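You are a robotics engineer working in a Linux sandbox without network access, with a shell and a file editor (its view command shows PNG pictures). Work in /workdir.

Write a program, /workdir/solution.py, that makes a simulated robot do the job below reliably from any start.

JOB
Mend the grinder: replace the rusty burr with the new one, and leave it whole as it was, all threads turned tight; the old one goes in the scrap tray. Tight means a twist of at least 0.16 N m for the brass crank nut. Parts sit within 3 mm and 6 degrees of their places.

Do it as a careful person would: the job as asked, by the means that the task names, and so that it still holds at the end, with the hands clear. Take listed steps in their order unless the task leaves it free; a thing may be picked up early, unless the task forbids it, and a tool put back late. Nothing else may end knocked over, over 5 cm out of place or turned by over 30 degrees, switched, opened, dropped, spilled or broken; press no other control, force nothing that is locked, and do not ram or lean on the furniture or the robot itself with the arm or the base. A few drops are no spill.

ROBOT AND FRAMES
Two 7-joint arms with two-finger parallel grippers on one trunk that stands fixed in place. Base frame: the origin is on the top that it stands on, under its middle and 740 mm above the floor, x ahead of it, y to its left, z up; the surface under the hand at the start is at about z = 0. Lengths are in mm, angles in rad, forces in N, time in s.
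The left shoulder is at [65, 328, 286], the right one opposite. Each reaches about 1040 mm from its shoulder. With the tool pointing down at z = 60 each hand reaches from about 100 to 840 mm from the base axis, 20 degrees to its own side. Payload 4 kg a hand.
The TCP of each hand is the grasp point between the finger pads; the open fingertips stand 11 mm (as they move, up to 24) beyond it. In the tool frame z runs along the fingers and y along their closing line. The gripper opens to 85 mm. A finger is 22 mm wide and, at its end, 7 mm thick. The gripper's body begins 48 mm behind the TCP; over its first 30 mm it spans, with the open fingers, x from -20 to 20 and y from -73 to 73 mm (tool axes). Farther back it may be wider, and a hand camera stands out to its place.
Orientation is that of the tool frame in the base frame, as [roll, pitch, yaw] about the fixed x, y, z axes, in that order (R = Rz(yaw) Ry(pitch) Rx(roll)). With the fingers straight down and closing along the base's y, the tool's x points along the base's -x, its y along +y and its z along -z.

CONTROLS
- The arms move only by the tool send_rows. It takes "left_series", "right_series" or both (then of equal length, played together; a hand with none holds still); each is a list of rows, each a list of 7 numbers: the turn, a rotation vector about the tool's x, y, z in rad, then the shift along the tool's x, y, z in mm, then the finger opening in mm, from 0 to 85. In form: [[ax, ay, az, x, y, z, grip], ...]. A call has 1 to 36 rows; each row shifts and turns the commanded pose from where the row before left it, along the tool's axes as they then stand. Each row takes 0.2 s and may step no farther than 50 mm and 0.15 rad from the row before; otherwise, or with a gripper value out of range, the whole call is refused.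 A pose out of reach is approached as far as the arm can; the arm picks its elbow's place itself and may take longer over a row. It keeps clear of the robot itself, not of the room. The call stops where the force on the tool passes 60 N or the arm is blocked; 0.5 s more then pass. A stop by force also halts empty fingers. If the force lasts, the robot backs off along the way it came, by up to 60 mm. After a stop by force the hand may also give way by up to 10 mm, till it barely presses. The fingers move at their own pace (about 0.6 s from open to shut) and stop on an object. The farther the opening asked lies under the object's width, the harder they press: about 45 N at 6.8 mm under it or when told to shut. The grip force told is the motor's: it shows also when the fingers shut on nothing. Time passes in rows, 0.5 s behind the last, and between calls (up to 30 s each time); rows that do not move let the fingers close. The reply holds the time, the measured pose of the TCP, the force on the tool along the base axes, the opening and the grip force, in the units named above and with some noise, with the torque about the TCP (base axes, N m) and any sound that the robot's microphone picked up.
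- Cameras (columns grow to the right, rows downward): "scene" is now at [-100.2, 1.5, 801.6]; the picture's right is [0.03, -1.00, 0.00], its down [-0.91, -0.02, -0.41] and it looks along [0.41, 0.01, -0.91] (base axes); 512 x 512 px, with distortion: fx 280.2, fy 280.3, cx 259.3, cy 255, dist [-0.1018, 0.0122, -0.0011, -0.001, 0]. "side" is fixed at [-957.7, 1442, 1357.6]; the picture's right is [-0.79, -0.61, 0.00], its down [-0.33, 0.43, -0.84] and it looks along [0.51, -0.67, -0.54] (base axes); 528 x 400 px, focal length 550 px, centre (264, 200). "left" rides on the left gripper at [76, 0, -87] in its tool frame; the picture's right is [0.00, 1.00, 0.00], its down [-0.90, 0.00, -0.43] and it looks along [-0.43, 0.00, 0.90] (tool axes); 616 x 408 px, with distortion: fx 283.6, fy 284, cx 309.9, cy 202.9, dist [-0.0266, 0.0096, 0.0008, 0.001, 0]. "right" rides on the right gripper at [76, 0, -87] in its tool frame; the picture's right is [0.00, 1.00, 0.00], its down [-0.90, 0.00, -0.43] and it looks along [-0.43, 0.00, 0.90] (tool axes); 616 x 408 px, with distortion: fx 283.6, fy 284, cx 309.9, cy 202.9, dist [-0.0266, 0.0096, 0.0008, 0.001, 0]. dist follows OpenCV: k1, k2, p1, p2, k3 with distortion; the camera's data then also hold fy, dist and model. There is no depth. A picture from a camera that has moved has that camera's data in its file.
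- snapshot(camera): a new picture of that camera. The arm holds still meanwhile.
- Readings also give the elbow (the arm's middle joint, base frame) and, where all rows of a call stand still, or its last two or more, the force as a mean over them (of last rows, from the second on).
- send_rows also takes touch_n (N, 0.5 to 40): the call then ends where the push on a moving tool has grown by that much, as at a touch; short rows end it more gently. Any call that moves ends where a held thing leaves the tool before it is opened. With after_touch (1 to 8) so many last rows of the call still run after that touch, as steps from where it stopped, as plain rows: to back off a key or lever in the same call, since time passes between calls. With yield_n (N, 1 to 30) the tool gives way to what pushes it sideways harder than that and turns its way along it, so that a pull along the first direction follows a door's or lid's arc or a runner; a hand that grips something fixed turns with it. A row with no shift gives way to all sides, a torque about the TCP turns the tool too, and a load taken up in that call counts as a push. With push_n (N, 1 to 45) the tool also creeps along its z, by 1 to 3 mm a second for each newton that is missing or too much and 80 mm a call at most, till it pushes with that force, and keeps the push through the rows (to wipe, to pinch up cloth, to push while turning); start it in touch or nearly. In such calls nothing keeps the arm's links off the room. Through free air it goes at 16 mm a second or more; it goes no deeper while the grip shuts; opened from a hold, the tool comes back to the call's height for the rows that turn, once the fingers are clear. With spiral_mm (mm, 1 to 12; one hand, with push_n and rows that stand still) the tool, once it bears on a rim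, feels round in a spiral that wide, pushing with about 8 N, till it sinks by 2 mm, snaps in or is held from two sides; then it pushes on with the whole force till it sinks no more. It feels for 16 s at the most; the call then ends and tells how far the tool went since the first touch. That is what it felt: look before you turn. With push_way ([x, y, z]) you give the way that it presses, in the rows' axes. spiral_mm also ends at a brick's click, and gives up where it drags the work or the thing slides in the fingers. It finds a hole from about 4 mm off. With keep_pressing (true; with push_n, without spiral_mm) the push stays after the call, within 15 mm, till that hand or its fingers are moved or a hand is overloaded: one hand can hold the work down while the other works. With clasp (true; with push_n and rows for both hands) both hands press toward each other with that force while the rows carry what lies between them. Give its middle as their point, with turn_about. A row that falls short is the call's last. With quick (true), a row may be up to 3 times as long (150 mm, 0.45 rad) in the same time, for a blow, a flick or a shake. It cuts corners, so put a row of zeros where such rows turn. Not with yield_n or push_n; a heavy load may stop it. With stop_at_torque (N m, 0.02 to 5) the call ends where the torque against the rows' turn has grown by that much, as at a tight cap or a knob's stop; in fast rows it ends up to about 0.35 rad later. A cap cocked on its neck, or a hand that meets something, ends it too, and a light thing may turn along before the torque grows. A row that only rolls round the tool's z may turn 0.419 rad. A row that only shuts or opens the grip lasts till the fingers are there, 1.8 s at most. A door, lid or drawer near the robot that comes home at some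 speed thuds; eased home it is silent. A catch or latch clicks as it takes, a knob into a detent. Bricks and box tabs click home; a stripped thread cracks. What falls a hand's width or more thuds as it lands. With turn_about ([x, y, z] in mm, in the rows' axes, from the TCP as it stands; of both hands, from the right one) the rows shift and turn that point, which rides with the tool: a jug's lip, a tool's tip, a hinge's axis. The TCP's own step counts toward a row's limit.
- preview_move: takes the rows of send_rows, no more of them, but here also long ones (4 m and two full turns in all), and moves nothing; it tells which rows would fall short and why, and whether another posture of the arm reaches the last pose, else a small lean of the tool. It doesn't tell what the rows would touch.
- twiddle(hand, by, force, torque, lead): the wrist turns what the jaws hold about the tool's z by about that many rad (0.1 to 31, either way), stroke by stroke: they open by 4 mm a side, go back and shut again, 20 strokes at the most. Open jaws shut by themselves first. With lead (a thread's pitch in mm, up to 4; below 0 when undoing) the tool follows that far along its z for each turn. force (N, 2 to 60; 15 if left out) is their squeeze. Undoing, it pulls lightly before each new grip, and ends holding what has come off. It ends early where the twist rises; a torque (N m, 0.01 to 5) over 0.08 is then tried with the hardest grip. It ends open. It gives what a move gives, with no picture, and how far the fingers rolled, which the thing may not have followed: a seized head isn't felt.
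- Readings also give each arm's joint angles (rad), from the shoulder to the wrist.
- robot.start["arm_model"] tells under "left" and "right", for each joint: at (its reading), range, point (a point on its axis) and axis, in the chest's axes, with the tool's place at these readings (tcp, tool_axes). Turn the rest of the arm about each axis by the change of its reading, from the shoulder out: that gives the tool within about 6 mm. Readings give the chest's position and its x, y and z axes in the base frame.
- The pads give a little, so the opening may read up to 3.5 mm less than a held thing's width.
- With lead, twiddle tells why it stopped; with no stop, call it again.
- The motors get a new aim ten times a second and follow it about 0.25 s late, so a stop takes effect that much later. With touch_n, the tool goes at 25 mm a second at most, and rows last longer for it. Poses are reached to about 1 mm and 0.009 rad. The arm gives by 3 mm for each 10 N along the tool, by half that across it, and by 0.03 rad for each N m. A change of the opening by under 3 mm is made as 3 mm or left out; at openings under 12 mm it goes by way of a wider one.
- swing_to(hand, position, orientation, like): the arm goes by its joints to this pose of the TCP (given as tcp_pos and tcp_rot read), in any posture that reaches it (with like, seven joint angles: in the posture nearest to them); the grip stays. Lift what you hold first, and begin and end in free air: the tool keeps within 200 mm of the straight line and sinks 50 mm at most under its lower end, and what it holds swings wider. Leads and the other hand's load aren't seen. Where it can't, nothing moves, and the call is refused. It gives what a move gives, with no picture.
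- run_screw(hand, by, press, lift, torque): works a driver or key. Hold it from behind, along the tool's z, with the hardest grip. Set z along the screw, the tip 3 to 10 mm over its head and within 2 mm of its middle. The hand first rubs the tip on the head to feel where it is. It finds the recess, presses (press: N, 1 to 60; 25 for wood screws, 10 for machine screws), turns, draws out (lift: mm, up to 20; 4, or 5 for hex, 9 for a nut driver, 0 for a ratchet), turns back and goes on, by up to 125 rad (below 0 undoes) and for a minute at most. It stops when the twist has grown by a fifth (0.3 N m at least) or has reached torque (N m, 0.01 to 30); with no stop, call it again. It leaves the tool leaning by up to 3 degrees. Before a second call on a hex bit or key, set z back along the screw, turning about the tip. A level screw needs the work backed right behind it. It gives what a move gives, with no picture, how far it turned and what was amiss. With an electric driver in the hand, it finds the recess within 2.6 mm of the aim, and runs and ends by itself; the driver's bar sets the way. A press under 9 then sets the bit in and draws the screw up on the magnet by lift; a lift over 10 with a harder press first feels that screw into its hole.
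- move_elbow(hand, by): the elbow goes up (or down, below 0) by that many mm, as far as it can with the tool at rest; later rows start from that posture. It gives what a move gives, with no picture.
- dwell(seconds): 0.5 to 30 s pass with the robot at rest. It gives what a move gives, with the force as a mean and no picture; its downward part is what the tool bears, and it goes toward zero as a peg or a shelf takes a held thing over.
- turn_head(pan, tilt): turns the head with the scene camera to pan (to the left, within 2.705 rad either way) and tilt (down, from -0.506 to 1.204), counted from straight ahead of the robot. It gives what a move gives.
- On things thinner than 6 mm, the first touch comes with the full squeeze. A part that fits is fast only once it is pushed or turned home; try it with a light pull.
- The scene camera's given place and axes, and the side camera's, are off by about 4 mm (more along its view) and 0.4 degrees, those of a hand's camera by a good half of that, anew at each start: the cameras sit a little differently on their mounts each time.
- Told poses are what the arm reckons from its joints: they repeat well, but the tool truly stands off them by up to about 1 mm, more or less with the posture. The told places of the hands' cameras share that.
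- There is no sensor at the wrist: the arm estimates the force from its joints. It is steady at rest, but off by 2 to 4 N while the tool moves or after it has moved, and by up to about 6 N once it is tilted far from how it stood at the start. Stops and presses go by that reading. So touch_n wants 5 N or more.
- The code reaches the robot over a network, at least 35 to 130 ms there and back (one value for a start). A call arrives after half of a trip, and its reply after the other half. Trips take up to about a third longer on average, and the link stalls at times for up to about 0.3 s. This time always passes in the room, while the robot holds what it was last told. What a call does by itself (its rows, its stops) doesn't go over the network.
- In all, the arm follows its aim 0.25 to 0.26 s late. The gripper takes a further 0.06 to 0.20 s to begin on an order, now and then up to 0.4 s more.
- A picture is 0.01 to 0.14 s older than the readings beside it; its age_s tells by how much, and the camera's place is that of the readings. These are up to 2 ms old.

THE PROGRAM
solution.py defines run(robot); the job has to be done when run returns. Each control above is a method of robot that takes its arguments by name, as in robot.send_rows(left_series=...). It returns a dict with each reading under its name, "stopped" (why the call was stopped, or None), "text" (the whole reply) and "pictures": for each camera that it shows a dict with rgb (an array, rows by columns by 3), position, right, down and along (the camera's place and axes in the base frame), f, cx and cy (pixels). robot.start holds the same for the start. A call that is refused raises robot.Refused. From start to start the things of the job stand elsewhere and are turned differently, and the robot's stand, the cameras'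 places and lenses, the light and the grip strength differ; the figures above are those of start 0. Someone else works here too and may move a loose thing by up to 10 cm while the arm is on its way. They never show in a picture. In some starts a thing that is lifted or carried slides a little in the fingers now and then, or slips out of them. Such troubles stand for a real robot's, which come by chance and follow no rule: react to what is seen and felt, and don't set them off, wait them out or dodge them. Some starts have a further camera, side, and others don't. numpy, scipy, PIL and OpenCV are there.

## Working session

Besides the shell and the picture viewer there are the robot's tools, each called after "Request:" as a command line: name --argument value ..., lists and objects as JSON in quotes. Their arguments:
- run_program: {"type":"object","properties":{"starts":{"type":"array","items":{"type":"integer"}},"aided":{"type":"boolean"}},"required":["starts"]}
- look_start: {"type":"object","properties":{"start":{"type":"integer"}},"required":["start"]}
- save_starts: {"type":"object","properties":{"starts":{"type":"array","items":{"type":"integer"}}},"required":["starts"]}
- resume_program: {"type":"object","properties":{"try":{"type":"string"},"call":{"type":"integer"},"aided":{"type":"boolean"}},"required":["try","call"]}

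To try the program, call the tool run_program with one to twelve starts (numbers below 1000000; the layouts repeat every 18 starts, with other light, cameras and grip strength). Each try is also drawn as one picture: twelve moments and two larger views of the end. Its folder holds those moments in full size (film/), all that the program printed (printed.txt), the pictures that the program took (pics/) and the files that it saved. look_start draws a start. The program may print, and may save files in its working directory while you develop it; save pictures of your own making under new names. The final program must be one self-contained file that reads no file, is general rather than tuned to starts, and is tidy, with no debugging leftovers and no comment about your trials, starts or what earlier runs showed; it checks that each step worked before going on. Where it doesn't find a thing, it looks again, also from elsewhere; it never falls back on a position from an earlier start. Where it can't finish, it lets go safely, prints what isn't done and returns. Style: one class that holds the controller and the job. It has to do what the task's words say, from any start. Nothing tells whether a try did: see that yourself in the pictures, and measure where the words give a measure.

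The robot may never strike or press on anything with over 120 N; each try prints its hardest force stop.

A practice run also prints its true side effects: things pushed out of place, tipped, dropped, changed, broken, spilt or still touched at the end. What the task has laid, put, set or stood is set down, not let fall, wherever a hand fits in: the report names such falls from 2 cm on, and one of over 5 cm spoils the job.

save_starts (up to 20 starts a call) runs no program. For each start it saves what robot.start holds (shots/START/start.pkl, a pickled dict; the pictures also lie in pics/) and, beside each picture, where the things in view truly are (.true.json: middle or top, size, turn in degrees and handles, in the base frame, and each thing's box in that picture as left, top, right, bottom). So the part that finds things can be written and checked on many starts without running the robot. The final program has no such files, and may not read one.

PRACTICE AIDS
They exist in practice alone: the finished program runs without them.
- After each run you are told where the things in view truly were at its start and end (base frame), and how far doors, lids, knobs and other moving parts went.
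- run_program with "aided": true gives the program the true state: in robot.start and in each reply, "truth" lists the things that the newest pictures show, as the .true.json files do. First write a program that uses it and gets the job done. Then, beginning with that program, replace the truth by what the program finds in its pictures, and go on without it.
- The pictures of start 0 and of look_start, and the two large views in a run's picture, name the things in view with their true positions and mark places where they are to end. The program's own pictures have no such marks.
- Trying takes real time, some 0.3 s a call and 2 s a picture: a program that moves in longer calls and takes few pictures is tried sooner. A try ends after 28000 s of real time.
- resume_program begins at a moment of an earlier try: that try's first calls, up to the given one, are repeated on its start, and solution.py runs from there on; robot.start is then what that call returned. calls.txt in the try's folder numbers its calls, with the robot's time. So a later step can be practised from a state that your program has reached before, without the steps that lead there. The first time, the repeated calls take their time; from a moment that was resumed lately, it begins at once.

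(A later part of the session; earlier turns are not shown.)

```bash
cd /workdir && ls && wc -l src/*.py && head -c 6000 runs/024_start1/printed.txt
```

```text
build.sh
dev
pics
runs
shots
solution.py
src
start0
  216 src/find.py
   34 src/geom.py
   66 src/head.py
  325 src/job.py
   57 src/models.py
  213 src/motion.py
    4 src/tail.py
  222 src/vision.py
 1137 total
down [501.4 -96.9 169.1] w 12.8 F [ 0.9  0.2 -0.2] crank [513.0, -94.0, 164.0] y13.0 t1
off 2.5 [501.7 -96.1 170. ] w 12.8 F [-2.  -1.1 -1.5] crank [513.0, -93.0, 165.0] y13.0 t1
   released [503.  -96.4 170. ] w 34.0 F [ 1.1  0.  -1.4] crank [514.0, -93.0, 161.0] y13.0 t6
   seen [ 0.  -0.1  0. ] [0.1 4.4 0.5] 0.76
down [502.5 -96.8 167.6] w 12.8 F [1.1 0.4 0.6] crank [513.0, -94.0, 163.0] y13.0 t2
off 1.0 [502.2 -96.8 167.9] w 12.8 F [ 0.8  0.  -0.6] crank [513.0, -94.0, 164.0] y13.0 t1
   released [502.2 -96.8 167.8] w 34.0 F [ 0.2  0.2 -1. ] crank [514.0, -94.0, 161.0] y13.0 t6
   seen [ 0.   0.3 -0. ] [0.1 4.3 0.3] 0.77
down [502.3 -96.7 168.3] w 12.8 F [ 1.6  0.7 -1. ] crank [513.0, -94.0, 164.0] y13.0 t2
off 0.5 [502.4 -96.3 168.4] w 12.8 F [ 1.6 -0.3 -0.3] crank [513.0, -94.0, 164.0] y13.0 t2
   released [502.3 -96.1 168.2] w 34.0 F [ 1.1  0.8 -0.7] crank [514.0, -93.0, 161.0] y14.0 t7
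   seen [ 0.2 -0.  -0. ] [-0.1  5.8  1.3] 0.81
down [502.4 -96.7 167.2] w 12.8 F [ 0.9  1.  -0.4] crank [513.0, -94.0, 163.0] y13.0 t2
off 1.5 [502.4 -96.4 167.4] w 12.8 F [ 1.  -0.7 -0.2] crank [513.0, -94.0, 163.0] y13.0 t2
   released [502.  -95.8 167.4] w 34.0 F [ 1.2  2.  -1.5] crank [513.0, -93.0, 161.0] y15.0 t6
   seen [ 0.  -0.1 -0. ] [0.  4.4 1.8] 0.74
on [ 476.6 -102.5  190.8] w 28.8 F [ 1.   0.7 -0.7] Tz 0.18 g 36.1 q7 -0.2 nut [476, -102, 173] y-165 t0 | crank [513, -93, 161] y15 t6 | body [476, -102, 86] y13 t0
first [ 476.6 -102.8  190.5] w 28.8 F [ 0.3 -3.4 -2.7] Tz 0.26 g 35.8 q7 -1.1 nut [476, -102, 173] y109 t0 | crank [513, -93, 161] y15 t6 | body [476, -102, 86] y13 t0
dn [ 476.4 -102.   189. ] w 28.8 F [ 1.3  1.3 -1.3] Tz -0.11 g 16.5 q7 -1.0 nut [476, -102, 172] y-71 t0 | crank [513, -93, 161] y15 t6 | body [476, -102, 86] y13 t0
dn [ 477.2 -103.1  189.3] w 28.8 F [-2.1 -2.7 -0.9] Tz 0.00 g 16.6 q7 -1.1 nut [476, -102, 172] y109 t0 | crank [513, -93, 161] y15 t6 | body [476, -102, 86] y13 t0
dn [ 476.8 -102.8  188.1] w 28.8 F [ 0.2 -3.4 -2.3] Tz 0.01 g 16.7 q7 -1.1 nut [476, -102, 171] y-72 t0 | crank [513, -93, 161] y15 t6 | body [476, -102, 86] y13 t0
dn [ 476.8 -102.9  187.8] w 28.8 F [-0.9 -3.5 -1.6] Tz -0.10 g 16.6 q7 -1.1 nut [476, -102, 170] y108 t0 | crank [513, -92, 161] y15 t6 | body [476, -102, 86] y13 t0
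dn [ 476.6 -102.5  186.1] w 28.8 F [ 0.4 -1.  -2.3] Tz -0.02 g 16.0 q7 -1.0 nut [476, -102, 170] y-72 t0 | crank [513, -92, 161] y15 t7 | body [476, -102, 86] y13 t0
dn [ 476.5 -102.4  186.9] w 28.8 F [-1.8  0.8 -0.3] Tz -0.07 g 17.1 q7 -1.0 nut [476, -102, 169] y109 t0 | crank [513, -92, 161] y15 t7 | body [476, -102, 86] y13 t0
dn [ 476.8 -102.7  185.9] w 28.8 F [ 0.1 -3.2 -2.1] Tz 0.14 g 17.1 q7 -1.0 nut [476, -102, 169] y-72 t0 | crank [513, -92, 161] y15 t7 | body [476, -102, 86] y13 t0
dn [ 476.9 -103.1  184.9] w 28.8 F [-0.6 -3.6 -1.6] Tz 0.03 g 16.0 q7 -1.0 nut [476, -102, 168] y108 t0 | crank [513, -92, 161] y15 t7 | body [476, -102, 86] y13 t0
dn [ 476.8 -102.6  184.6] w 28.8 F [ 2.  -2.5 -2.1] Tz 0.05 g 18.3 q7 -1.0 nut [476, -102, 167] y-72 t0 | crank [513, -92, 161] y15 t7 | body [476, -102, 86] y13 t0
dn [ 476.7 -102.6  184. ] w 28.8 F [ 1.4 -2.8 -0.8] Tz -0.21 g 16.3 q7 -1.0 nut [476, -102, 167] y108 t0 | crank [513, -92, 161] y15 t7 | body [476, -102, 86] y13 t0
dn [ 476.8 -102.3  183.7] w 28.8 F [ 1.  -2.  -0.5] Tz -0.07 g 16.2 q7 -1.0 nut [476, -102, 166] y-71 t0 | crank [514, -93, 161] y14 t7 | body [476, -102, 86] y13 t0
dn [ 476.3 -101.9  183.6] w 29.2 F [ 1.2  2.8 -1.1] Tz -0.32 g 18.1 q7 -1.0 nut [476, -102, 166] y-166 t0 | crank [514, -93, 161] y14 t6 | body [476, -102, 86] y13 t0
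dn [ 475.9 -101.   183. ] w 29.2 F [-1.1  0.6 -0.6] Tz 0.00 g 16.4 q7 -1.0 nut [476, -102, 166] y-166 t0 | crank [514, -93, 161] y14 t6 | body [476, -102, 86] y13 t0
twist 0.49375
tight [ 476.  -102.1  182.1] w 50.4 F [ 1.3  0.4 -0.6] Tz 0.05 g 0.1 q7 -0.4 nut [476, -102, 166] y-166 t0 | crank [514, -93, 161] y14 t6 | body [476, -102, 86] y13 t0
up [ 476.3 -101.9  184. ] w 28.8 F [-8.1  3.1 -1.5] Tz -0.07 g 37.1 q7 0.6 nut [477, -102, 166] y2 t0 | crank [514, -93, 161] y14 t7 | body [476, -102, 86] y13 t0
up [ 476.2 -102.8  183.4] w 28.8 F [-3.2 -1.8 -0.7] Tz 0.00 g 35.4 q7 0.5 nut [476, -102, 167] y-178 t0 | crank [514, -93, 161] y14 t7 | body [476, -102, 86] y13 t0
up [ 476.3 -102.9  184.6] w 28.8 F [-3.5  1.5 -0.7] Tz 0.02 g 36.1 q7 0.5 nut [476, -102, 168] y2 t0 | crank [514, -93, 161] y14 t8 | body [476, -102, 86] y13 t0
up [ 476.3 -102.7  184.7] w 28.8 F [-5.4 -1.4 -0.7] Tz -0.18 g 44.0 q7 0.5 nut [476, -102, 168] y-178 t0 | crank [514, -93, 161] y14 t8 | body [476, -102, 86] y13 t0
up [ 476.2 -101.8  186.3] w 28.8 F [-4.5  4.2 -0.6] Tz -0.09 g 36.2 q7 0.6 nut [476, -102, 169] y2 t0 | crank [514, -93, 160] y14 t8 | body [476, -102, 86] y13 t0
up [ 476.4 -103.   186.5] w 28.8 F [-4.2  1.8 -2.1] Tz 0.08 g 35.5 q7 0.6 nut [476, -102, 169] y-178 t0 | crank [514, -93, 160] y14 t9 | body [476, -102, 86] y13 t0
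up [ 476.3 -102.6  188.1] w 28.8 F [-2.7  0.1 -0.7] Tz -0.21 g 35.9 q7 0.6 nut [476, -102, 170] y2 t0 | crank [514, -93, 160] y15 t9 | body [476, -102, 86] y13 t0
up [ 476.4 -102.7  188.5] w 28.8 F [-1.7 -0.2  1.5] Tz -0.01 g 36.0 q7 0.6 nut [476, -102, 171] y-178 t0 | crank [514, -93, 160] y15 t9 | body [476, -102, 86] y13 t0
up [ 476.3 -102.5  188.1] w 28.8 F [-6.7  0.4 -1.5] Tz -0.06 g 45.0 q7 0.6 nut [476, -102, 171] y2 t0 | crank [514, -93, 160] y14 t10 | body [476, -102, 86] y13 t0
up [ 476.1 -102.3  189.5] w 28.8 F [-4.3  0.4 -0.9] Tz -0.15 g 36.4 q7 0.6 nut [476, -102, 172] y-177 t0 | crank [514, -93, 160] y14 t10 | body [476, -102, 86] y13 t0
up [ 476.8 -101.6  189.6] w 28.8 F [-7.1  2.2 -0.9] Tz -0.16 g 35.5 q7 0.6 nut [477, -102, 173] y3 t0 | crank [514, -93, 160] y14 t10 | body [477, -102, 86] y13 t0
up [ 476.2 -102.4  189.6] w 28.8 F [-3.7  0.8 -1.9] Tz 0.17 g 35.5 q7 0.6 nut [476, -102, 173] y-177 t0 | crank [514, -93, 160] y14 t10 | body [476, -102, 86] y13 t0
up [ 476.8 -102.9  190.5] w 29.2 F [-1.9  2.5 -0.3] Tz 0.04 g 36.3 q7 0.6 nut [477, 
```

```bash
cd /workdir && cat src/head.py src/geom.py src/models.py src/motion.py
```

```text
"""Replace the rusty burr of a spice grinder with the new one, and put the grinder together again.

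Lengths are in mm and angles in rad. A pose is a 4 x 4 matrix in the base frame; the origin of a
thing lies on its axis, at its foot.
"""
from types import SimpleNamespace

import cv2
import numpy as np
from numpy.linalg import inv, norm
from scipy.optimize import least_squares
from scipy.spatial import ConvexHull
from scipy.spatial.transform import Rotation


UP = np.array([0.0, 0.0, 1.0])
DOWN = np.diag([-1.0, 1.0, -1.0, 1.0])


class Mender:
    """The controller and the job."""

    class Setback(Exception):
        """A step went wrong, but may be tried again."""

    class Failed(Exception):
        """The job cannot go on."""

    UPPER_ARM, FOREARM, HAND = 420.8, 314.3, 309.6
    REST = [0.15, 0.0, 0.0, 1.2, 0.0, 1.94, 1.57]
    SHAFT_TOP, PITCH, TIGHT = 172.0, 1.25, 0.16
    SAG, CLEAR = 0.07, 270.0

    # The height of each part's foot on the grinder, and the height where it first has to fit.
    SEAT = {'old burr': 75.0, 'new burr': 75.0, 'hopper': 72.0, 'crank': 145.0, 'nut': 158.0}
    ENTRY = {'new burr': 172.0, 'hopper': 88.0, 'crank': 172.0, 'nut': 172.0}

    # The hand leans to take a burr, as the shaft would meet its palm.
    BURR_GRIP = SimpleNamespace(lean=0.675, tcp=(5.3, 0, 29.5), wide=62, shut=36, width=43.6)
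    GRIPS = {
        'nut': SimpleNamespace(lean=0.0, tcp=(0, 0, 25.5), wide=50, shut=20, width=29.6),
        'crank': SimpleNamespace(lean=0.0, tcp=(25.5, 0, 25.0), wide=34, shut=0, width=13.0),
        'hopper': SimpleNamespace(lean=0.0, tcp=(0, 0, 67.0), wide=80, shut=51, width=58.0),
        'old burr': BURR_GRIP, 'new burr': BURR_GRIP,
    }

    # Balls that cover the hand and its cameras: x, y, z in the tool frame, and radius.
    HAND_BALLS = np.array([
        [0, 30, 5, 16], [0, -30, 5, 16], [0, 50, -35, 24], [0, -50, -35, 24], [0, 42, -65, 30], [0, -42, -65, 30],
        [0, 0, -95, 45], [0, 0, -145, 48], [0, 0, -200, 48], [0, 0, -255, 52], [0, 0, -310, 58],
        [80, 0, -95, 28], [60, 25, -165, 32], [60, -25, -165, 32]], float)

    def __init__(self, robot):
        self.robot = robot
        self.readings = dict(robot.start)
        self.shapes = self.build_shapes()
        self.hand = self.shoulder = self.aim = None
        self.opening = 85.0
        self.mount = np.eye(4)
        self.wood = self.table = self.bare = self.inland = None
        self.at = {}
        self.fitted = ['old burr', 'hopper', 'crank', 'nut']
        self.crank_yaw = None
        self.held = self.hold = self.lost = None
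        self.awkward = []

    # ------------------------------------------------------------------ geometry

    @staticmethod
    def pose(place=(0, 0, 0), turn=(0, 0, 0)):
        matrix = np.eye(4)
        matrix[:3, :3] = Rotation.from_rotvec(turn).as_matrix()
        matrix[:3, 3] = place
        return matrix

    @staticmethod
    def apply(pose, points):
        return np.asarray(points, float) @ pose[:3, :3].T + pose[:3, 3]

    @staticmethod
    def yaw_of(pose):
        return np.arctan2(pose[1, 0], pose[0, 0])

    @staticmethod
    def wrap(angle):
        return (angle + np.pi) % (2 * np.pi) - np.pi

    @staticmethod
    def ring(radius, z, x=0.0, y=0.0, count=48):
        angle = np.arange(count) * 2 * np.pi / count
        return np.column_stack([x + radius * np.cos(angle), y + radius * np.sin(angle), np.full(count, z)])

    @staticmethod
    def grid(*axes):
        return np.stack(np.meshgrid(*axes, indexing='ij'), -1).reshape(-1, len(axes)).astype(float)

    @staticmethod
    def ramp(value, zero, one):
        return np.clip((value - zero) / (one - zero), 0, 1)

    def build_shapes(self):
        """Each thing as convex solids, closed lines on its upper faces, and probes of its colours."""
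        ring, grid = self.ring, self.grid

        def lathe(*profile, x=0.0):
            return np.vstack([ring(radius, z, x) for radius, z in profile])

        def rounded(half_x, half_y, radius, z):
            corner = ring(radius, z, count=24)
            return corner + np.sign(corner.round(6)) * [half_x - radius, half_y - radius, 0]

        def shape(solids, lines, probes, halo=None, turns=1, period=2 * np.pi, more=()):
            bulk = solids + list(more)
            return SimpleNamespace(solids=solids, lines=lines, probes=probes, halo=halo, bulk=bulk,
                                   faces=[np.unique(ConvexHull(solid).equations.round(3), axis=0) for solid in bulk],
                                   yaws=np.arange(turns) * period / turns)

        def on_page(along, up):
            points = grid(along, up)
            return np.column_stack([points[:, 0], 150 * points[:, 1] - 96, 265 * points[:, 1]])

        burr = [lathe((21.5, 0), (22, 0.6), (22, 12.5), (11, 22))], [ring(5.5, 21.5)]
        return {
            'body': shape(
                [grid([-60, 60], [-60, 60], [66, 70.7])],
                [ring(3.35, 74.4, x, y, 16) for x, y in grid([-48, 48], [-48, 48])],
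                [('dark', ring(54, 72, count=16)), ('dark', ring(42, 72, count=12))], (50, 135), 30, np.pi / 2,
                [np.vstack([grid([-68, 68], [-68, 68], [0, 14]), grid([-60, 60], [-60, 60], [72])]),
                 lathe((5, 72), (5, self.SHAFT_TOP))]),
            'nut': shape(
                [lathe((14.6, 5.1), (15.1, 5.7), (15.1, 14.4), (14.6, 15))], [ring(4.55, 14.8)],
                [('brass', ring(8, 10, count=10))], (10, 24)),
            'crank': shape(
                [lathe((11.5, 0.5), (11.5, 12.7)), grid([8, 72], [-6.5, 6.5], [0.5, 5]),
                 lathe((7, 10), (12, 17), (12, 32), (10.5, 36.5), (7, 39.3), (3, 40), x=72.5)], [ring(4.6, 12.7)],
                [('dark', ring(7, 8, count=8)), ('brass', ring(6, 28, 72, count=8)),
                 ('dark', grid(np.arange(14, 40, 5), [-3, 3], [5])), ('no dark', ring(23, 6, count=12)[2:11])], turns=48),
            'hopper': shape(
                [lathe((26.4, 0.3), (26.4, 22), (19, 36)), lathe((19, 40), (29, 54.5), (29.1, 66))], [ring(25.9, 66)],
                [('copper', np.vstack([ring(16, z, count=8) for z in (15, 33, 52)]))], (33, 54)),
            'new burr': shape(*burr, [('steel', ring(14, 13, count=12))], (11, 34)),
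            'old burr': shape(*burr, [('rust', ring(14, 13, count=12))], (11, 34)),
            'tray': shape(
                [np.vstack([rounded(62, 47, 10, 0), rounded(65, 50, 12, 20)])], [],
                [('red', ring(38, 10, count=12)), ('red', grid(np.linspace(-56, 56, 5), np.linspace(-41, 41, 4), [14])),
                 ('no red', np.vstack([grid([-76, 76], [-40, 0, 40], [11]), grid([-52, 0, 52], [-61, 61], [11])]))],
                turns=12, period=np.pi),
            'leaflet': shape(
                [np.vstack([grid([-210, 210], [-96, 96], [0]), grid([-210, 210], [54], [265])])], [],
                [('no wood', ring(60, 30, count=8)), ('paper', on_page(np.linspace(-195, 195, 9), np.linspace(0.06, 0.94, 6))),
                 ('no paper', np.vstack([on_page([-235, 235], np.linspace(0.1, 0.9, 5)),
                                         on_page(np.linspace(-190, 190, 7), [-0.07, 1.08])])),
                 ('no wood', grid(np.linspace(-200, 200, 5), np.linspace(-85, 85, 4), [0])),
                 ('no paper', grid(np.linspace(-200, 200, 9), [-118], [0]))], turns=36),
            'idle hand': shape([grid([-95, 95], [-80, 80], [-330, 15])], [], []),
        }

    # ------------------------------------------------------------------ the arm

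    def call(self, control, **arguments):
        reply = getattr(self.robot, control)(**arguments)
        self.readings.update(reply)
        return reply

    def reading(self, name):
        return np.array(self.readings[f'{self.hand}_{name}'], float)

    def tool(self, hand=None):
        hand = hand or self.hand
        turn = Rotation.from_euler('xyz', self.readings[hand + '_tcp_rot']).as_rotvec()
        return self.pose(self.readings[hand + '_tcp_pos'], turn)

    def chain(self, hand, angles):
        """The joints' places and the tool's pose at these joint angles."""
        model = self.robot.start['arm_model'][hand]
        frame = self.pose(self.readings['chest position'])
        frame[:3, :3] = np.transpose(self.readings['chest axes'])
        joints = []
        for point, axis, angle in zip(np.array(model['point']), np.array(model['axis']), np.subtract(angles, model['at'])):
            joints.append(self.apply(frame, point))
            frame = frame @ self.pose(point, axis / norm(axis) * angle) @ self.pose(-point)
        tool = self.pose(model['tcp'])
        tool[:3, :3] = np.transpose(model['tool_axes'])
        return joints, frame @ tool

    def rest(self, hand):
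        """Swing an arm, elbow up, to where it hides little of the table."""
        goal = self.chain(hand, self.REST)[1]
        for _ in range(2):
            try:
                self.call('swing_to', hand=hand, position=goal[:3, 3].tolist(), like=self.REST,
                          orientation=Rotation.from_matrix(goal[:3, :3]).as_euler('xyz').tolist())
                break
            except self.robot.Refused:
                self.call('move_elbow', hand=hand, by=200)
        if hand == self.hand:
            self.aim = self.tool()

    @staticmethod
    def between(start, goal):
        """The turn and the shift, in start's own axes, that lead to goal."""
        step = inv(start) @ goal
        return Rotation.from_matrix(step[:3, :3]).as_rotvec(), step[:3, 3]

    def rows(self, path, step, turn_step=0.145):
        """The rows that lead from the present aim through these poses, and the pose after each row."""
        rows, poses = [], [self.aim]
        for goal in path:
            start, (turn, shift) = poses[-1], self.between(poses[-1], goal)
            count = int(np.ceil(max(norm(shift) / step, norm(turn) / turn_step, 1)))
            for share in np.arange(1, count + 1) / count:
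                poses.append(start @ self.pose(shift * share, turn * share))
                rows.append(np.r_[(*self.between(*poses[-2:]), self.opening)].tolist())
        return rows, poses[1:]

    def reachable(self, path):
        """Whether the arm could follow this path all the way."""
        path = [path[0], *path[1:-2:1 + len(path) // 30], *path[-2:]]
        reply = self.robot.preview_move(**{self.hand + '_series': self.rows(path, 900.0, 3.0)[0]})
        return 'hand would fall short' not in reply['text']

    def follow(self, path, step=30.0, **options):
        """Move the tool through these poses. Returns whether it was stopped on the way."""
        rows, poses = self.rows(path, step)
        for first in range(0, len(rows), 36):
            reply = self.call('send_rows', **{self.hand + '_series': rows[first:first + 36]}, **options)
            goal = poses[:first + 36][-1]
            turn, shift = self.between(goal, self.tool())
            short = norm(shift) > 6 or norm(turn) > 0.05
            self.aim = self.tool() if reply['stopped'] or short else goal @ self.pose(shift / 2, turn / 2)
            self.check_width()
            if reply['stopped']:
                return True
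            if short:
                raise self.Setback('the arm fell short of its aim')
        return False

    def move(self, path, step=30.0, **options):
        if self.follow(path, step, **options):
            raise self.Setback('the hand met something on its way')

    def raised(self, pose, by):
        return self.pose(by * UP) @ pose

    def jaws(self, opening):
        self.opening = float(opening)
        self.call('send_rows', **{self.hand + '_series': [[0.0] * 6 + [self.opening]]})

    def check_width(self):
        if self.held and self.reading('gripper_width') < self.GRIPS[self.held].width - 4.5:
            self.lost, self.held = self.held, None
            self.at[self.lost] = self.pose(self.at[self.lost][:3, 3] * [1, 1, 0])
            raise self.Setback(f'the {self.lost} has slipped out of the fingers')
        if self.held:
            self.at[self.held] = self.tool() @ self.hold

    def centre(self, goal, point):
        """Go to a tool pose until this point of the tool, by the readings, is over its aim."""
        for _ in range(5):
            self.move([goal], 6.0)
            if norm((self.apply(self.tool(), point) - self.apply(goal, point))[:2]) < 0.35:
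                break

    # ------------------------------------------------------------------ planning

    def posture(self, tools):
        """For tool poses taken with the elbow up: their strain, the wrist's roll, the elbows and wrists."""
        wrists = tools[:, :3, 3] - self.HAND * tools[:, :3, 2]
        span = norm(wrists - self.shoulder, axis=1, keepdims=True)
        line = (wrists - self.shoulder) / span
        above = UP - line * line[:, 2:]
        above /= norm(above, axis=1, keepdims=True)
        along = np.clip((self.UPPER_ARM ** 2 - self.FOREARM ** 2 + span ** 2) / (2 * span), 0, self.UPPER_ARM)
        elbows = self.shoulder + along * line + np.sqrt(self.UPPER_ARM ** 2 - along ** 2) * above
        forearm = (wrists - elbows) / norm(wrists - elbows, axis=1, keepdims=True)
        local = np.einsum('nij,ni->nj', tools[:, :3, :3], forearm)
        bend = np.arccos(np.clip(local[:, 2], -1, 1))
        under = (np.cross(np.cross(above, line), forearm) * tools[:, :3, 2]).sum(1)
        excess = [(span[:, 0] - 690) / 15, (320 - span[:, 0]) / 25, (0.65 - bend) / 0.12, (bend - 1.8) / 0.08, (0.15 - under) / 0.12]
        return (np.maximum(excess, 0) ** 2).sum(0), np.arctan2(local[:, 1], local[:, 0]), elbows, wrists

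    def distance(self, points, skip=()):
        """About how far the points are from the nearest known thing."""
        nearest = np.full(points.shape[:-1], 1000.0)
        for name, pose in self.at.items():
            if name not in skip and name != self.held:
                local = self.apply(inv(pose), points)
                for faces in self.shapes[name].faces:
                    nearest = np.minimum(nearest, (local @ faces[:, :3].T + faces[:, 3]).max(-1))
        return nearest

    def crowding(self, tools, skip=(), load=True):
        """A cost for each tool pose that grows as the hand, the forearm or the load come near a thing."""
        balls = self.HAND_BALLS
        if self.held and load:
            corners = self.apply(self.hold, np.vstack([solid[::6] for solid in self.shapes[self.held].bulk]))
            balls = np.vstack([balls, np.column_stack([corners, np.full(len(corners), 3.0)])])
        _, _, elbows, wrists = self.posture(tools)
        points = np.einsum('nij,bj->nbi', tools[:, :3, :3], balls[:, :3]) + tools[:, None, :3, 3]
        forearm = wrists[:, None] + (elbows - wrists)[:, None] * np.array([[0.3], [0.6], [1.0]])
        gap = (self.distance(np.concatenate([points, forearm], 1), skip) - np.r_[balls[:, 3], 55, 55, 60]).min(1)
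        return (np.maximum(35 - gap, 0) / 10) ** 2

    def unease(self, tools, skip=()):
        """How poorly each tool pose suits for work: strain, roll, crowding, and a wrist beyond the table."""
        strain, roll, _, wrists = self.posture(tools)
        beyond = [max(0, 60 - cv2.pointPolygonTest(self.table, (x, y), True)) / 60 for x, y, _ in wrists]
        return strain + 0.25 * roll ** 2 + self.crowding(tools, skip, load=False) + np.square(beyond)

    def best_yaw(self, place, hold, rise, skip=(), extra=None):
        """The upright pose at a place whose tool pose, hold in its frame, suits best there and rise above."""
        yaws = np.arange(36) * np.pi / 18
        poses = np.array([self.pose(place, yaw * UP) for yaw in yaws])
        cost = self.unease(poses @ hold, skip) + self.unease(self.raised(poses @ hold, rise), skip)
        if extra:
            cost += extra(yaws)
        return poses[cost.argmin()]

    def split(self, tool):
        """A tool's attitude as a yaw about the vertical, followed by a lean about a level axis."""
        axis = np.cross(-UP, tool[:3, 2])
        lean = axis / max(norm(axis), 1e-9) * np.arctan2(norm(axis), -tool[2, 2])
        return self.yaw_of(self.pose(turn=-lean) @ tool @ DOWN), lean

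    def routes(self, goal):
        """Ways up, across and down to a tool pose, at several heights and either way round, the best first."""
        start = self.aim
        (yaw, lean), (end_yaw, end_lean) = self.split(start), self.split(goal)
        lowest = min(max(start[2, 3], goal[2, 3]), self.CLEAR)
        side = np.sign(self.shoulder[1])
        rolled = -side * self.reading('joint angles')[6]
        routes = []
        for sweep in self.wrap(end_yaw - yaw) + 2 * np.pi * np.arange(-1, 2):
            count = max(norm(goal[:2, 3] - start[:2, 3]) / 30, abs(sweep) / 0.14, norm(end_lean - lean) / 0.1)
            level = np.array([self.pose((start[:3, 3] + share * (goal[:3, 3] - start[:3, 3])) * [1, 1, 0],
                                        lean + share * (end_lean - lean))
                              @ self.pose(turn=(yaw + share * sweep) * UP) @ DOWN
                              for share in np.linspace(0, 1, 2 + int(count))])
            for height in [lowest] + [z for z in (140, 190, 240, 270, 300, 350, 400) if z > lowest]:
                across = self.raised(level, height)
                strain, roll, _, _ = self.posture(across)
                roll = np.unwrap(roll)
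                roll = np.abs(roll + 2 * np.pi * np.round((rolled - roll[0]) / (2 * np.pi)) + 0.12 * side)
                wound = max(roll.max() - max(np.pi, roll[0]), 0)
                cost = strain.max() + 2 * self.crowding(across).max() + 300 * wound + height / 200 + abs(sweep) / 10
                routes.append((cost, [*across, goal]))
        routes.sort(key=lambda route: route[0])
        return [route for cost, route in routes[:5] if cost < routes[0][0] + 12]

    def travel(self, goal):
        """Go to a tool pose by the best way that the arm can follow; it feels its way down."""
        for route in self.routes(goal):
            if self.reachable(route):
                break
        else:
            self.awkward.append(goal[:3, 3] * [1, 1, 0])
            raise self.Setback('the arm finds no way to its aim')
        self.move([*route[:-1], self.raised(goal, max(min(route[-2][2, 3], self.CLEAR) - goal[2, 3], 0))], 32.0)
        self.mind_elbow()
        if self.aim[2, 3] > goal[2, 3] + 3:
            self.move([goal], 10.0, touch_n=12)

    def mind_elbow(self):
        _, roll, elbows, _ = self.posture(self.tool()[None])
        sunk = elbows[0, 2] - self.reading('elbow')[2]
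        if sunk > 60 and abs(roll[0]) < 2.4:
            self.call('move_elbow', hand=self.hand, by=float(sunk))
            self.aim = self.tool()
            self.check_width()
```

```bash
cd /workdir && cat src/job.py src/tail.py
```

```text
    # ------------------------------------------------------------------ handling parts

    def grasp_pose(self, name):
        """The tool's pose in the frame of the part that it grasps."""
        grip = self.GRIPS[name]
        return self.pose(grip.tcp, (0, grip.lean, 0)) @ DOWN

    def clear_height(self, name):
        """How high a part's foot has to be for it and the fingers to be clear of the grinder."""
        return self.SHAFT_TOP + (26 if name in ('nut', 'crank') else 14)

    def approach(self, name):
        """Bring the open fingers round a part, on the grinder or on the table."""
        grasp, on_grinder = self.grasp_pose(name), name in self.fitted
        watched = 'body' if on_grinder else name
        skip = [name] + (['body'] + self.fitted) * on_grinder
        if name not in self.at:
            self.search(name)
        self.jaws(self.GRIPS[name].wide)
        for _ in range(4):
            pose = self.at[name]
            rise = max(225 - pose[2, 3] - grasp[2, 3], 40) if on_grinder else 70
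            if name != 'crank':
                pose = self.best_yaw(pose[:3, 3], grasp, rise, skip)
            self.travel(self.raised(pose @ grasp, rise))
            if self.find(watched):
                break
        else:
            raise self.Setback(f'the {name} does not stay in its place')
        pose = self.pose(self.at[name][:3, 3], self.yaw_of(self.at[name] if name == 'crank' else pose) * UP)
        if name == 'crank' and on_grinder:
            pose, grasp = pose @ self.pose(turn=(0, self.SAG, 0)), self.raised(grasp, -1.5)
        goal = pose @ grasp
        self.move([self.raised(goal, rise)])
        self.move([self.raised(goal, 20)], 10.0, touch_n=8)
        self.centre(self.raised(goal, 18), np.zeros(3))
        if self.follow([goal], 3.0, touch_n=7) and self.tool()[2, 3] > goal[2, 3] + 2:
            raise self.Setback(f'the fingers met something above the {name}')
        self.at[name] = pose

    def close_on(self, name):
        grip = self.GRIPS[name]
        self.jaws(grip.shut)
        if abs(self.reading('gripper_width') - grip.width) > 2.5:
            self.jaws(grip.wide)
            raise self.Setback(f'the fingers did not close on the {name}')
        self.held, self.hold = name, inv(self.tool()) @ self.at[name]
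        self.hold[1, 3] = 0.0

    def upright(self, place=None):
        """The tool pose that holds the part upright, with its foot at this place or where it is."""
        pose = self.aim @ self.hold
        return self.pose(pose[:3, 3] if place is None else place, self.yaw_of(pose) * UP) @ inv(self.hold)

    def draw_off(self):
        """Lift the held part straight up the shaft."""
        name, axis = self.held, (self.aim @ self.hold)[:3, 3] * [1, 1, 0]
        if name in self.fitted:
            self.fitted.remove(name)
        self.move([self.upright((self.aim @ self.hold)[:3, 3] + 0.5 * UP)], 3.0)
        for _ in range(4):
            if not self.follow([self.upright(axis + self.clear_height(name) * UP)], 5.0, touch_n=12):
                return
            self.follow([self.upright(axis + (self.at[name][2, 3] - 1) * UP)], 2.0, touch_n=8)
        raise self.Setback(f'the {name} sticks on the shaft')

    def take(self, name):
        """Pick a part up, from the grinder or from the table."""
        self.approach(name)
        if name == 'nut' and name in self.fitted:
            self.unscrew()
        else:
            self.close_on(name)
        if name in self.fitted:
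            self.draw_off()
        else:
            self.move([self.raised(self.aim, 45)], 12.0)
        self.measure_hold(self.look())

    def let_go(self, opening=None):
        """Open the fingers and draw them up."""
        name, self.held = self.held, None
        self.jaws(opening or self.GRIPS[name].wide)
        height = 225 if name in self.fitted else self.aim[2, 3] + 70
        self.move([self.raised(self.aim, max(height - self.aim[2, 3], 30))], 10.0, touch_n=10)

    def set_down(self, pose, opening=None):
        """Stand the held part at this pose, by touch."""
        name, goal = self.held, pose @ inv(self.hold)
        self.move([self.raised(goal, 14)], 10.0, touch_n=8)
        for force in (6, 9):
            touched = self.follow([self.raised(goal, -8)], 2.0, touch_n=force)
            if touched and self.at[name][2, 3] < pose[2, 3] + 5:
                self.at[name] = pose
                return self.let_go(opening)
        raise self.Setback(f'the {name} did not come to rest at the height expected')

    def free_place(self, name):
        """A bare place for a part, near the grinder but clear of everything and far from the table's edges."""
        places = self.places(15)
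        cells = self.cell(places)
        size = {'crank': 55, 'hopper': 30}.get(name, 20)
        room = self.distance(places + 10 * UP) - size
        cost = (np.maximum(85 - room, 0) / 20) ** 2 + (np.maximum(size + 20 - self.pick(self.bare, cells), 0) / 8) ** 2
        cost += (np.maximum(160 - self.pick(self.inland, cells), 0) / 40) ** 2
        cost += norm(places - self.at['body'][:3, 3], axis=1) / 120
        cost += (np.maximum(230 - norm(places, axis=1), 0) / 25) ** 2
        for height in (40, self.CLEAR):
            cost += self.posture(np.array([self.pose(place + height * UP) @ DOWN for place in places]))[0]
        for height in (300, 450, 600):
            cost += (np.maximum(150 - self.distance(places + height * UP), 0) / 25) ** 2
        shunned = self.awkward + [self.at[other][:3, 3] for other in ['new burr'] if other in self.at and other not in self.fitted + [name]]
        for place in shunned:
            cost += (np.maximum(170 - norm(places - place, axis=1), 0) / 40) ** 2
        return places[cost.argmin()]

    def put_aside(self):
        """Stand the held part on a free place of the table."""
        name = self.held
        middle = self.pose((-36.0 * (name == 'crank'), 0, 0))
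        pose = self.best_yaw(self.free_place(name), middle @ inv(self.hold), 60) @ middle
        self.travel(self.raised(pose @ inv(self.hold), 50))
        self.set_down(pose)
        self.find(name)

    def scrap(self):
        """Stand the held burr in the tray."""
        for _ in range(4):
            if 'tray' not in self.at:
                self.search('tray')
            tray = self.at['tray']
            pose = self.best_yaw(tray[:3, 3] + 4 * UP, inv(self.hold), 110, ['tray'],
                                 lambda yaws: 3 * np.cos(yaws - self.yaw_of(tray)) ** 2)
            self.travel(self.raised(pose @ inv(self.hold), 110))
            if self.find('tray'):
                break
        else:
            raise self.Setback('the tray does not stay in its place')
        pose = self.pose(self.at['tray'][:3, 3] * [1, 1, 0] + 4 * UP, self.yaw_of(pose) * UP) @ self.pose((-6, 0, 0))
        self.move([self.raised(pose @ inv(self.hold), 110)])
        self.set_down(pose, 52)

    def slide_on(self):
        """Put the held part on the shaft and push it down to its seat; the nut goes as far as the thread."""
        name = self.held
        high, entry = self.clear_height(name), self.ENTRY[name]
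        home = self.SEAT[name] + {'nut': 11, 'hopper': 3}.get(name, 6)
        for _ in range(4):
            pose = self.seat(name)
            if name != 'crank':
                pose = self.best_yaw(pose[:3, 3], inv(self.hold), high - pose[2, 3], ['body'] + self.fitted)
            self.travel(self.raised(pose, high - pose[2, 3]) @ inv(self.hold))
            if self.find('body'):
                break
        else:
            raise self.Setback('the grinder does not stay in its place')
        yaw = self.yaw_of(self.seat(name) if name == 'crank' else pose)

        def tool_at(height, offset=(0, 0)):
            return self.pose(self.at['body'][:3, 3] + height * UP, yaw * UP) @ self.pose((*offset, 0)) @ inv(self.hold)

        for attempt, offset in enumerate([(0, 0), (0, 0), (0.8, 0), (-0.8, 0), (0, 0.8), (0, -0.8), (1.6, 0), (-1.6, 0)]):
            if attempt % 2 == 0:
                self.move([tool_at(entry + 8 if attempt else high)], 6.0)
                view = self.look()
                self.measure_hold(view)
                if not self.locate(view, 'body', 30):
                    raise self.Setback('the grinder is not where it was')
            self.move([tool_at(entry + 8, offset)], 8.0, touch_n=10)
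            self.centre(tool_at(entry + 3, offset), self.hold[:3, 3])
            for force in (6, 10):
                self.follow([tool_at(self.SEAT[name] - 5, offset)], 3.0, touch_n=force)
                height = self.at[name][2, 3] - self.at['body'][2, 3]
                if height < home or height > entry - 3:
                    break
            if height < home:
                self.fitted.append(name)
                return
            self.follow([self.raised(self.aim, entry + 4 - height)], 4.0, touch_n=15)
        raise self.Setback(f'the {name} does not go on')

    # ------------------------------------------------------------------ the nut

    def twiddle(self, turns, **options):
        """Turn the nut, from the roll that leaves the wrist most room. Returns why it stopped, if it did."""
        self.square_up(np.sign(turns) * np.pi / 2)
        reply = self.call('twiddle', hand=self.hand, by=turns * 2 * np.pi, lead=np.sign(turns) * self.PITCH, **options)
        self.aim = self.tool()
        self.opening = float(self.reading('gripper_width'))
        return reply['stopped'] or ''

    def square_up(self, roll):
        """Set the open hand upright on the shaft's axis, at the height that it has and with this roll."""
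        self.jaws(self.GRIPS['nut'].wide)
        place, yaw = np.r_[self.at['body'][:2, 3], self.aim[2, 3]], self.split(self.aim)[0]
        sweep = roll - self.posture(self.aim[None])[1][0]
        path = [self.pose(place, (yaw + share * sweep) * UP) @ DOWN for share in (0.25, 0.5, 0.75, 1)]
        self.move(path)
        self.centre(path[-1], np.zeros(3))

    def comes_off(self):
        """Grip the nut and pull lightly. Returns whether it followed."""
        self.at['nut'] = self.aim @ inv(self.grasp_pose('nut'))
        self.close_on('nut')
        start, load = self.aim, self.reading('ft_force')[2]
        for rise in (1.0, 2.0, 3.0, 4.0):
            self.follow([self.raised(start, rise)])
            if load - self.reading('ft_force')[2] > 3.5:
                self.held = None
                self.jaws(self.GRIPS['nut'].wide)
                self.move([start])
                return False
        return True

    def unscrew(self):
        """Turn the nut until it has come off its thread and is held."""
        for turns in (4.0, 3.5, 1.5, 1.5, 1.5):
            self.twiddle(-turns, force=40)
            if self.reading('grip_force') > 10 and self.reading('gripper_width') < 33:
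                self.at['nut'] = self.aim @ inv(self.grasp_pose('nut'))
                return self.close_on('nut')
            if turns < 4:
                self.square_up(0.0)
                if self.comes_off():
                    return
        raise self.Setback('the nut does not come off')

    def twist(self):
        """Turn the nut on with a firm grip, and return the twist that it bore.

        The torque reading varies with the joint angles, so the same turn with open jaws is taken off.
        """
        start, means = self.aim, []
        for opening in (self.GRIPS['nut'].wide, self.GRIPS['nut'].shut):
            self.move([start])
            self.jaws(opening)
            torques = []
            for turn in np.arange(1, 11) * 0.03:
                self.follow([start @ self.pose(turn=turn * UP)])
                torques.append(self.reading('torque')[2])
            means.append(np.mean(torques[2:]))
        self.jaws(self.GRIPS['nut'].wide)
        return means[1] - means[0]

    def screw_on(self):
        """Turn the nut down until it is tight."""
        self.held = None
        for turns in (4.0, 4.0, 2.0, 2.0):
            if self.twiddle(turns, force=20, torque=0.25):
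                self.square_up(0.0)
                if self.twist() >= self.TIGHT:
                    self.move([self.raised(self.aim, 45)], 10.0, touch_n=10)
                    return
        raise self.Setback('the nut does not become tight')

    def inspect(self):
        view = self.overlook(self.at['body'][:3, 3], 235)
        self.locate(view, 'body')
        sagging = [self.seat('crank') @ self.pose(turn=yaw * UP) @ self.pose(turn=(0, self.SAG, 0)) for yaw in np.arange(-15, 16) * 0.03]
        clear = self.mask(view, ['nut'])
        crank = self.shift_onto_edges(view, 'crank', sagging, 0.7, clear)
        crank, share = self.refine(view, 'crank', crank, [0.2, 0.2, 0.3, 0.005, 0.02, 0.05], clear)
        print('crank off by', np.degrees(self.wrap(self.yaw_of(crank) - self.yaw_of(self.seat('crank')))).round(1), 'tilt', np.degrees(np.arccos(crank[2, 2])).round(1), share.round(2))

    # ------------------------------------------------------------------ the job

    def prepare(self):
        """Get both arms out of the way, find the things and choose the arm on the leaflet's open side."""
        for hand in ('left', 'right'):
            self.rest(hand)
        missing = ['leaflet', 'body', 'tray', 'new burr']
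        for pan, tilt in ((0.0, 1.0), (0.35, 0.9), (-0.35, 0.9)):
            if missing:
                found = self.survey(missing, pan, tilt)
                missing = [name for name in missing if name not in found]
        side = self.at['body'][1, 3] if 'body' in self.at else 0.0
        self.hand, idle = ('left', 'right') if side > (self.at['leaflet'][1, 3] if 'leaflet' in self.at else 0) else ('right', 'left')
        self.shoulder = self.chain(self.hand, self.REST)[0][1]
        self.at['idle hand'] = self.tool(idle)
        self.aim = self.tool()

    def remove(self, name):
        if not self.held:
            self.take(name)
        self.scrap() if name == 'old burr' else self.put_aside()

    def install(self, name):
        if not self.held:
            self.take(name)
        self.slide_on()
        self.screw_on() if name == 'nut' else self.let_go()
        self.record('body', self.at['body'])

    def recover(self):
        """Get the hand into free air after a setback."""
        self.aim = self.tool()
        self.follow([self.raised(self.aim, max(240 - self.aim[2, 3], 0))], 8.0, touch_n=15)
        if self.lost:
            name, self.lost = self.lost, None
            self.jaws(85)
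            self.search(name)

    def persist(self, action, *arguments):
        for _ in range(3):
            try:
                return action(*arguments)
            except self.Setback as setback:
                trouble = str(setback)
                print(f'Trying again: {trouble}.')
                self.recover()
        raise self.Failed(trouble)

    def run(self):
        steps = [('finding the grinder', self.calibrate)]
        steps += [(f'taking off the {name}', self.remove, name) for name in ('nut', 'crank', 'hopper', 'old burr')]
        steps += [(f'fitting the {name}', self.install, name) for name in ('new burr', 'hopper', 'crank', 'nut')]
        try:
            self.prepare()
            while steps:
                self.persist(*steps[0][1:])
                steps.pop(0)
            self.inspect()
            print('The grinder is mended.')
        except (self.Failed, self.Setback, self.robot.Refused) as failure:
            print(f'Stopped: {failure}. Not done: {", ".join(step[0] for step in steps)}.')


def run(robot):
    Mender(robot).run()
```

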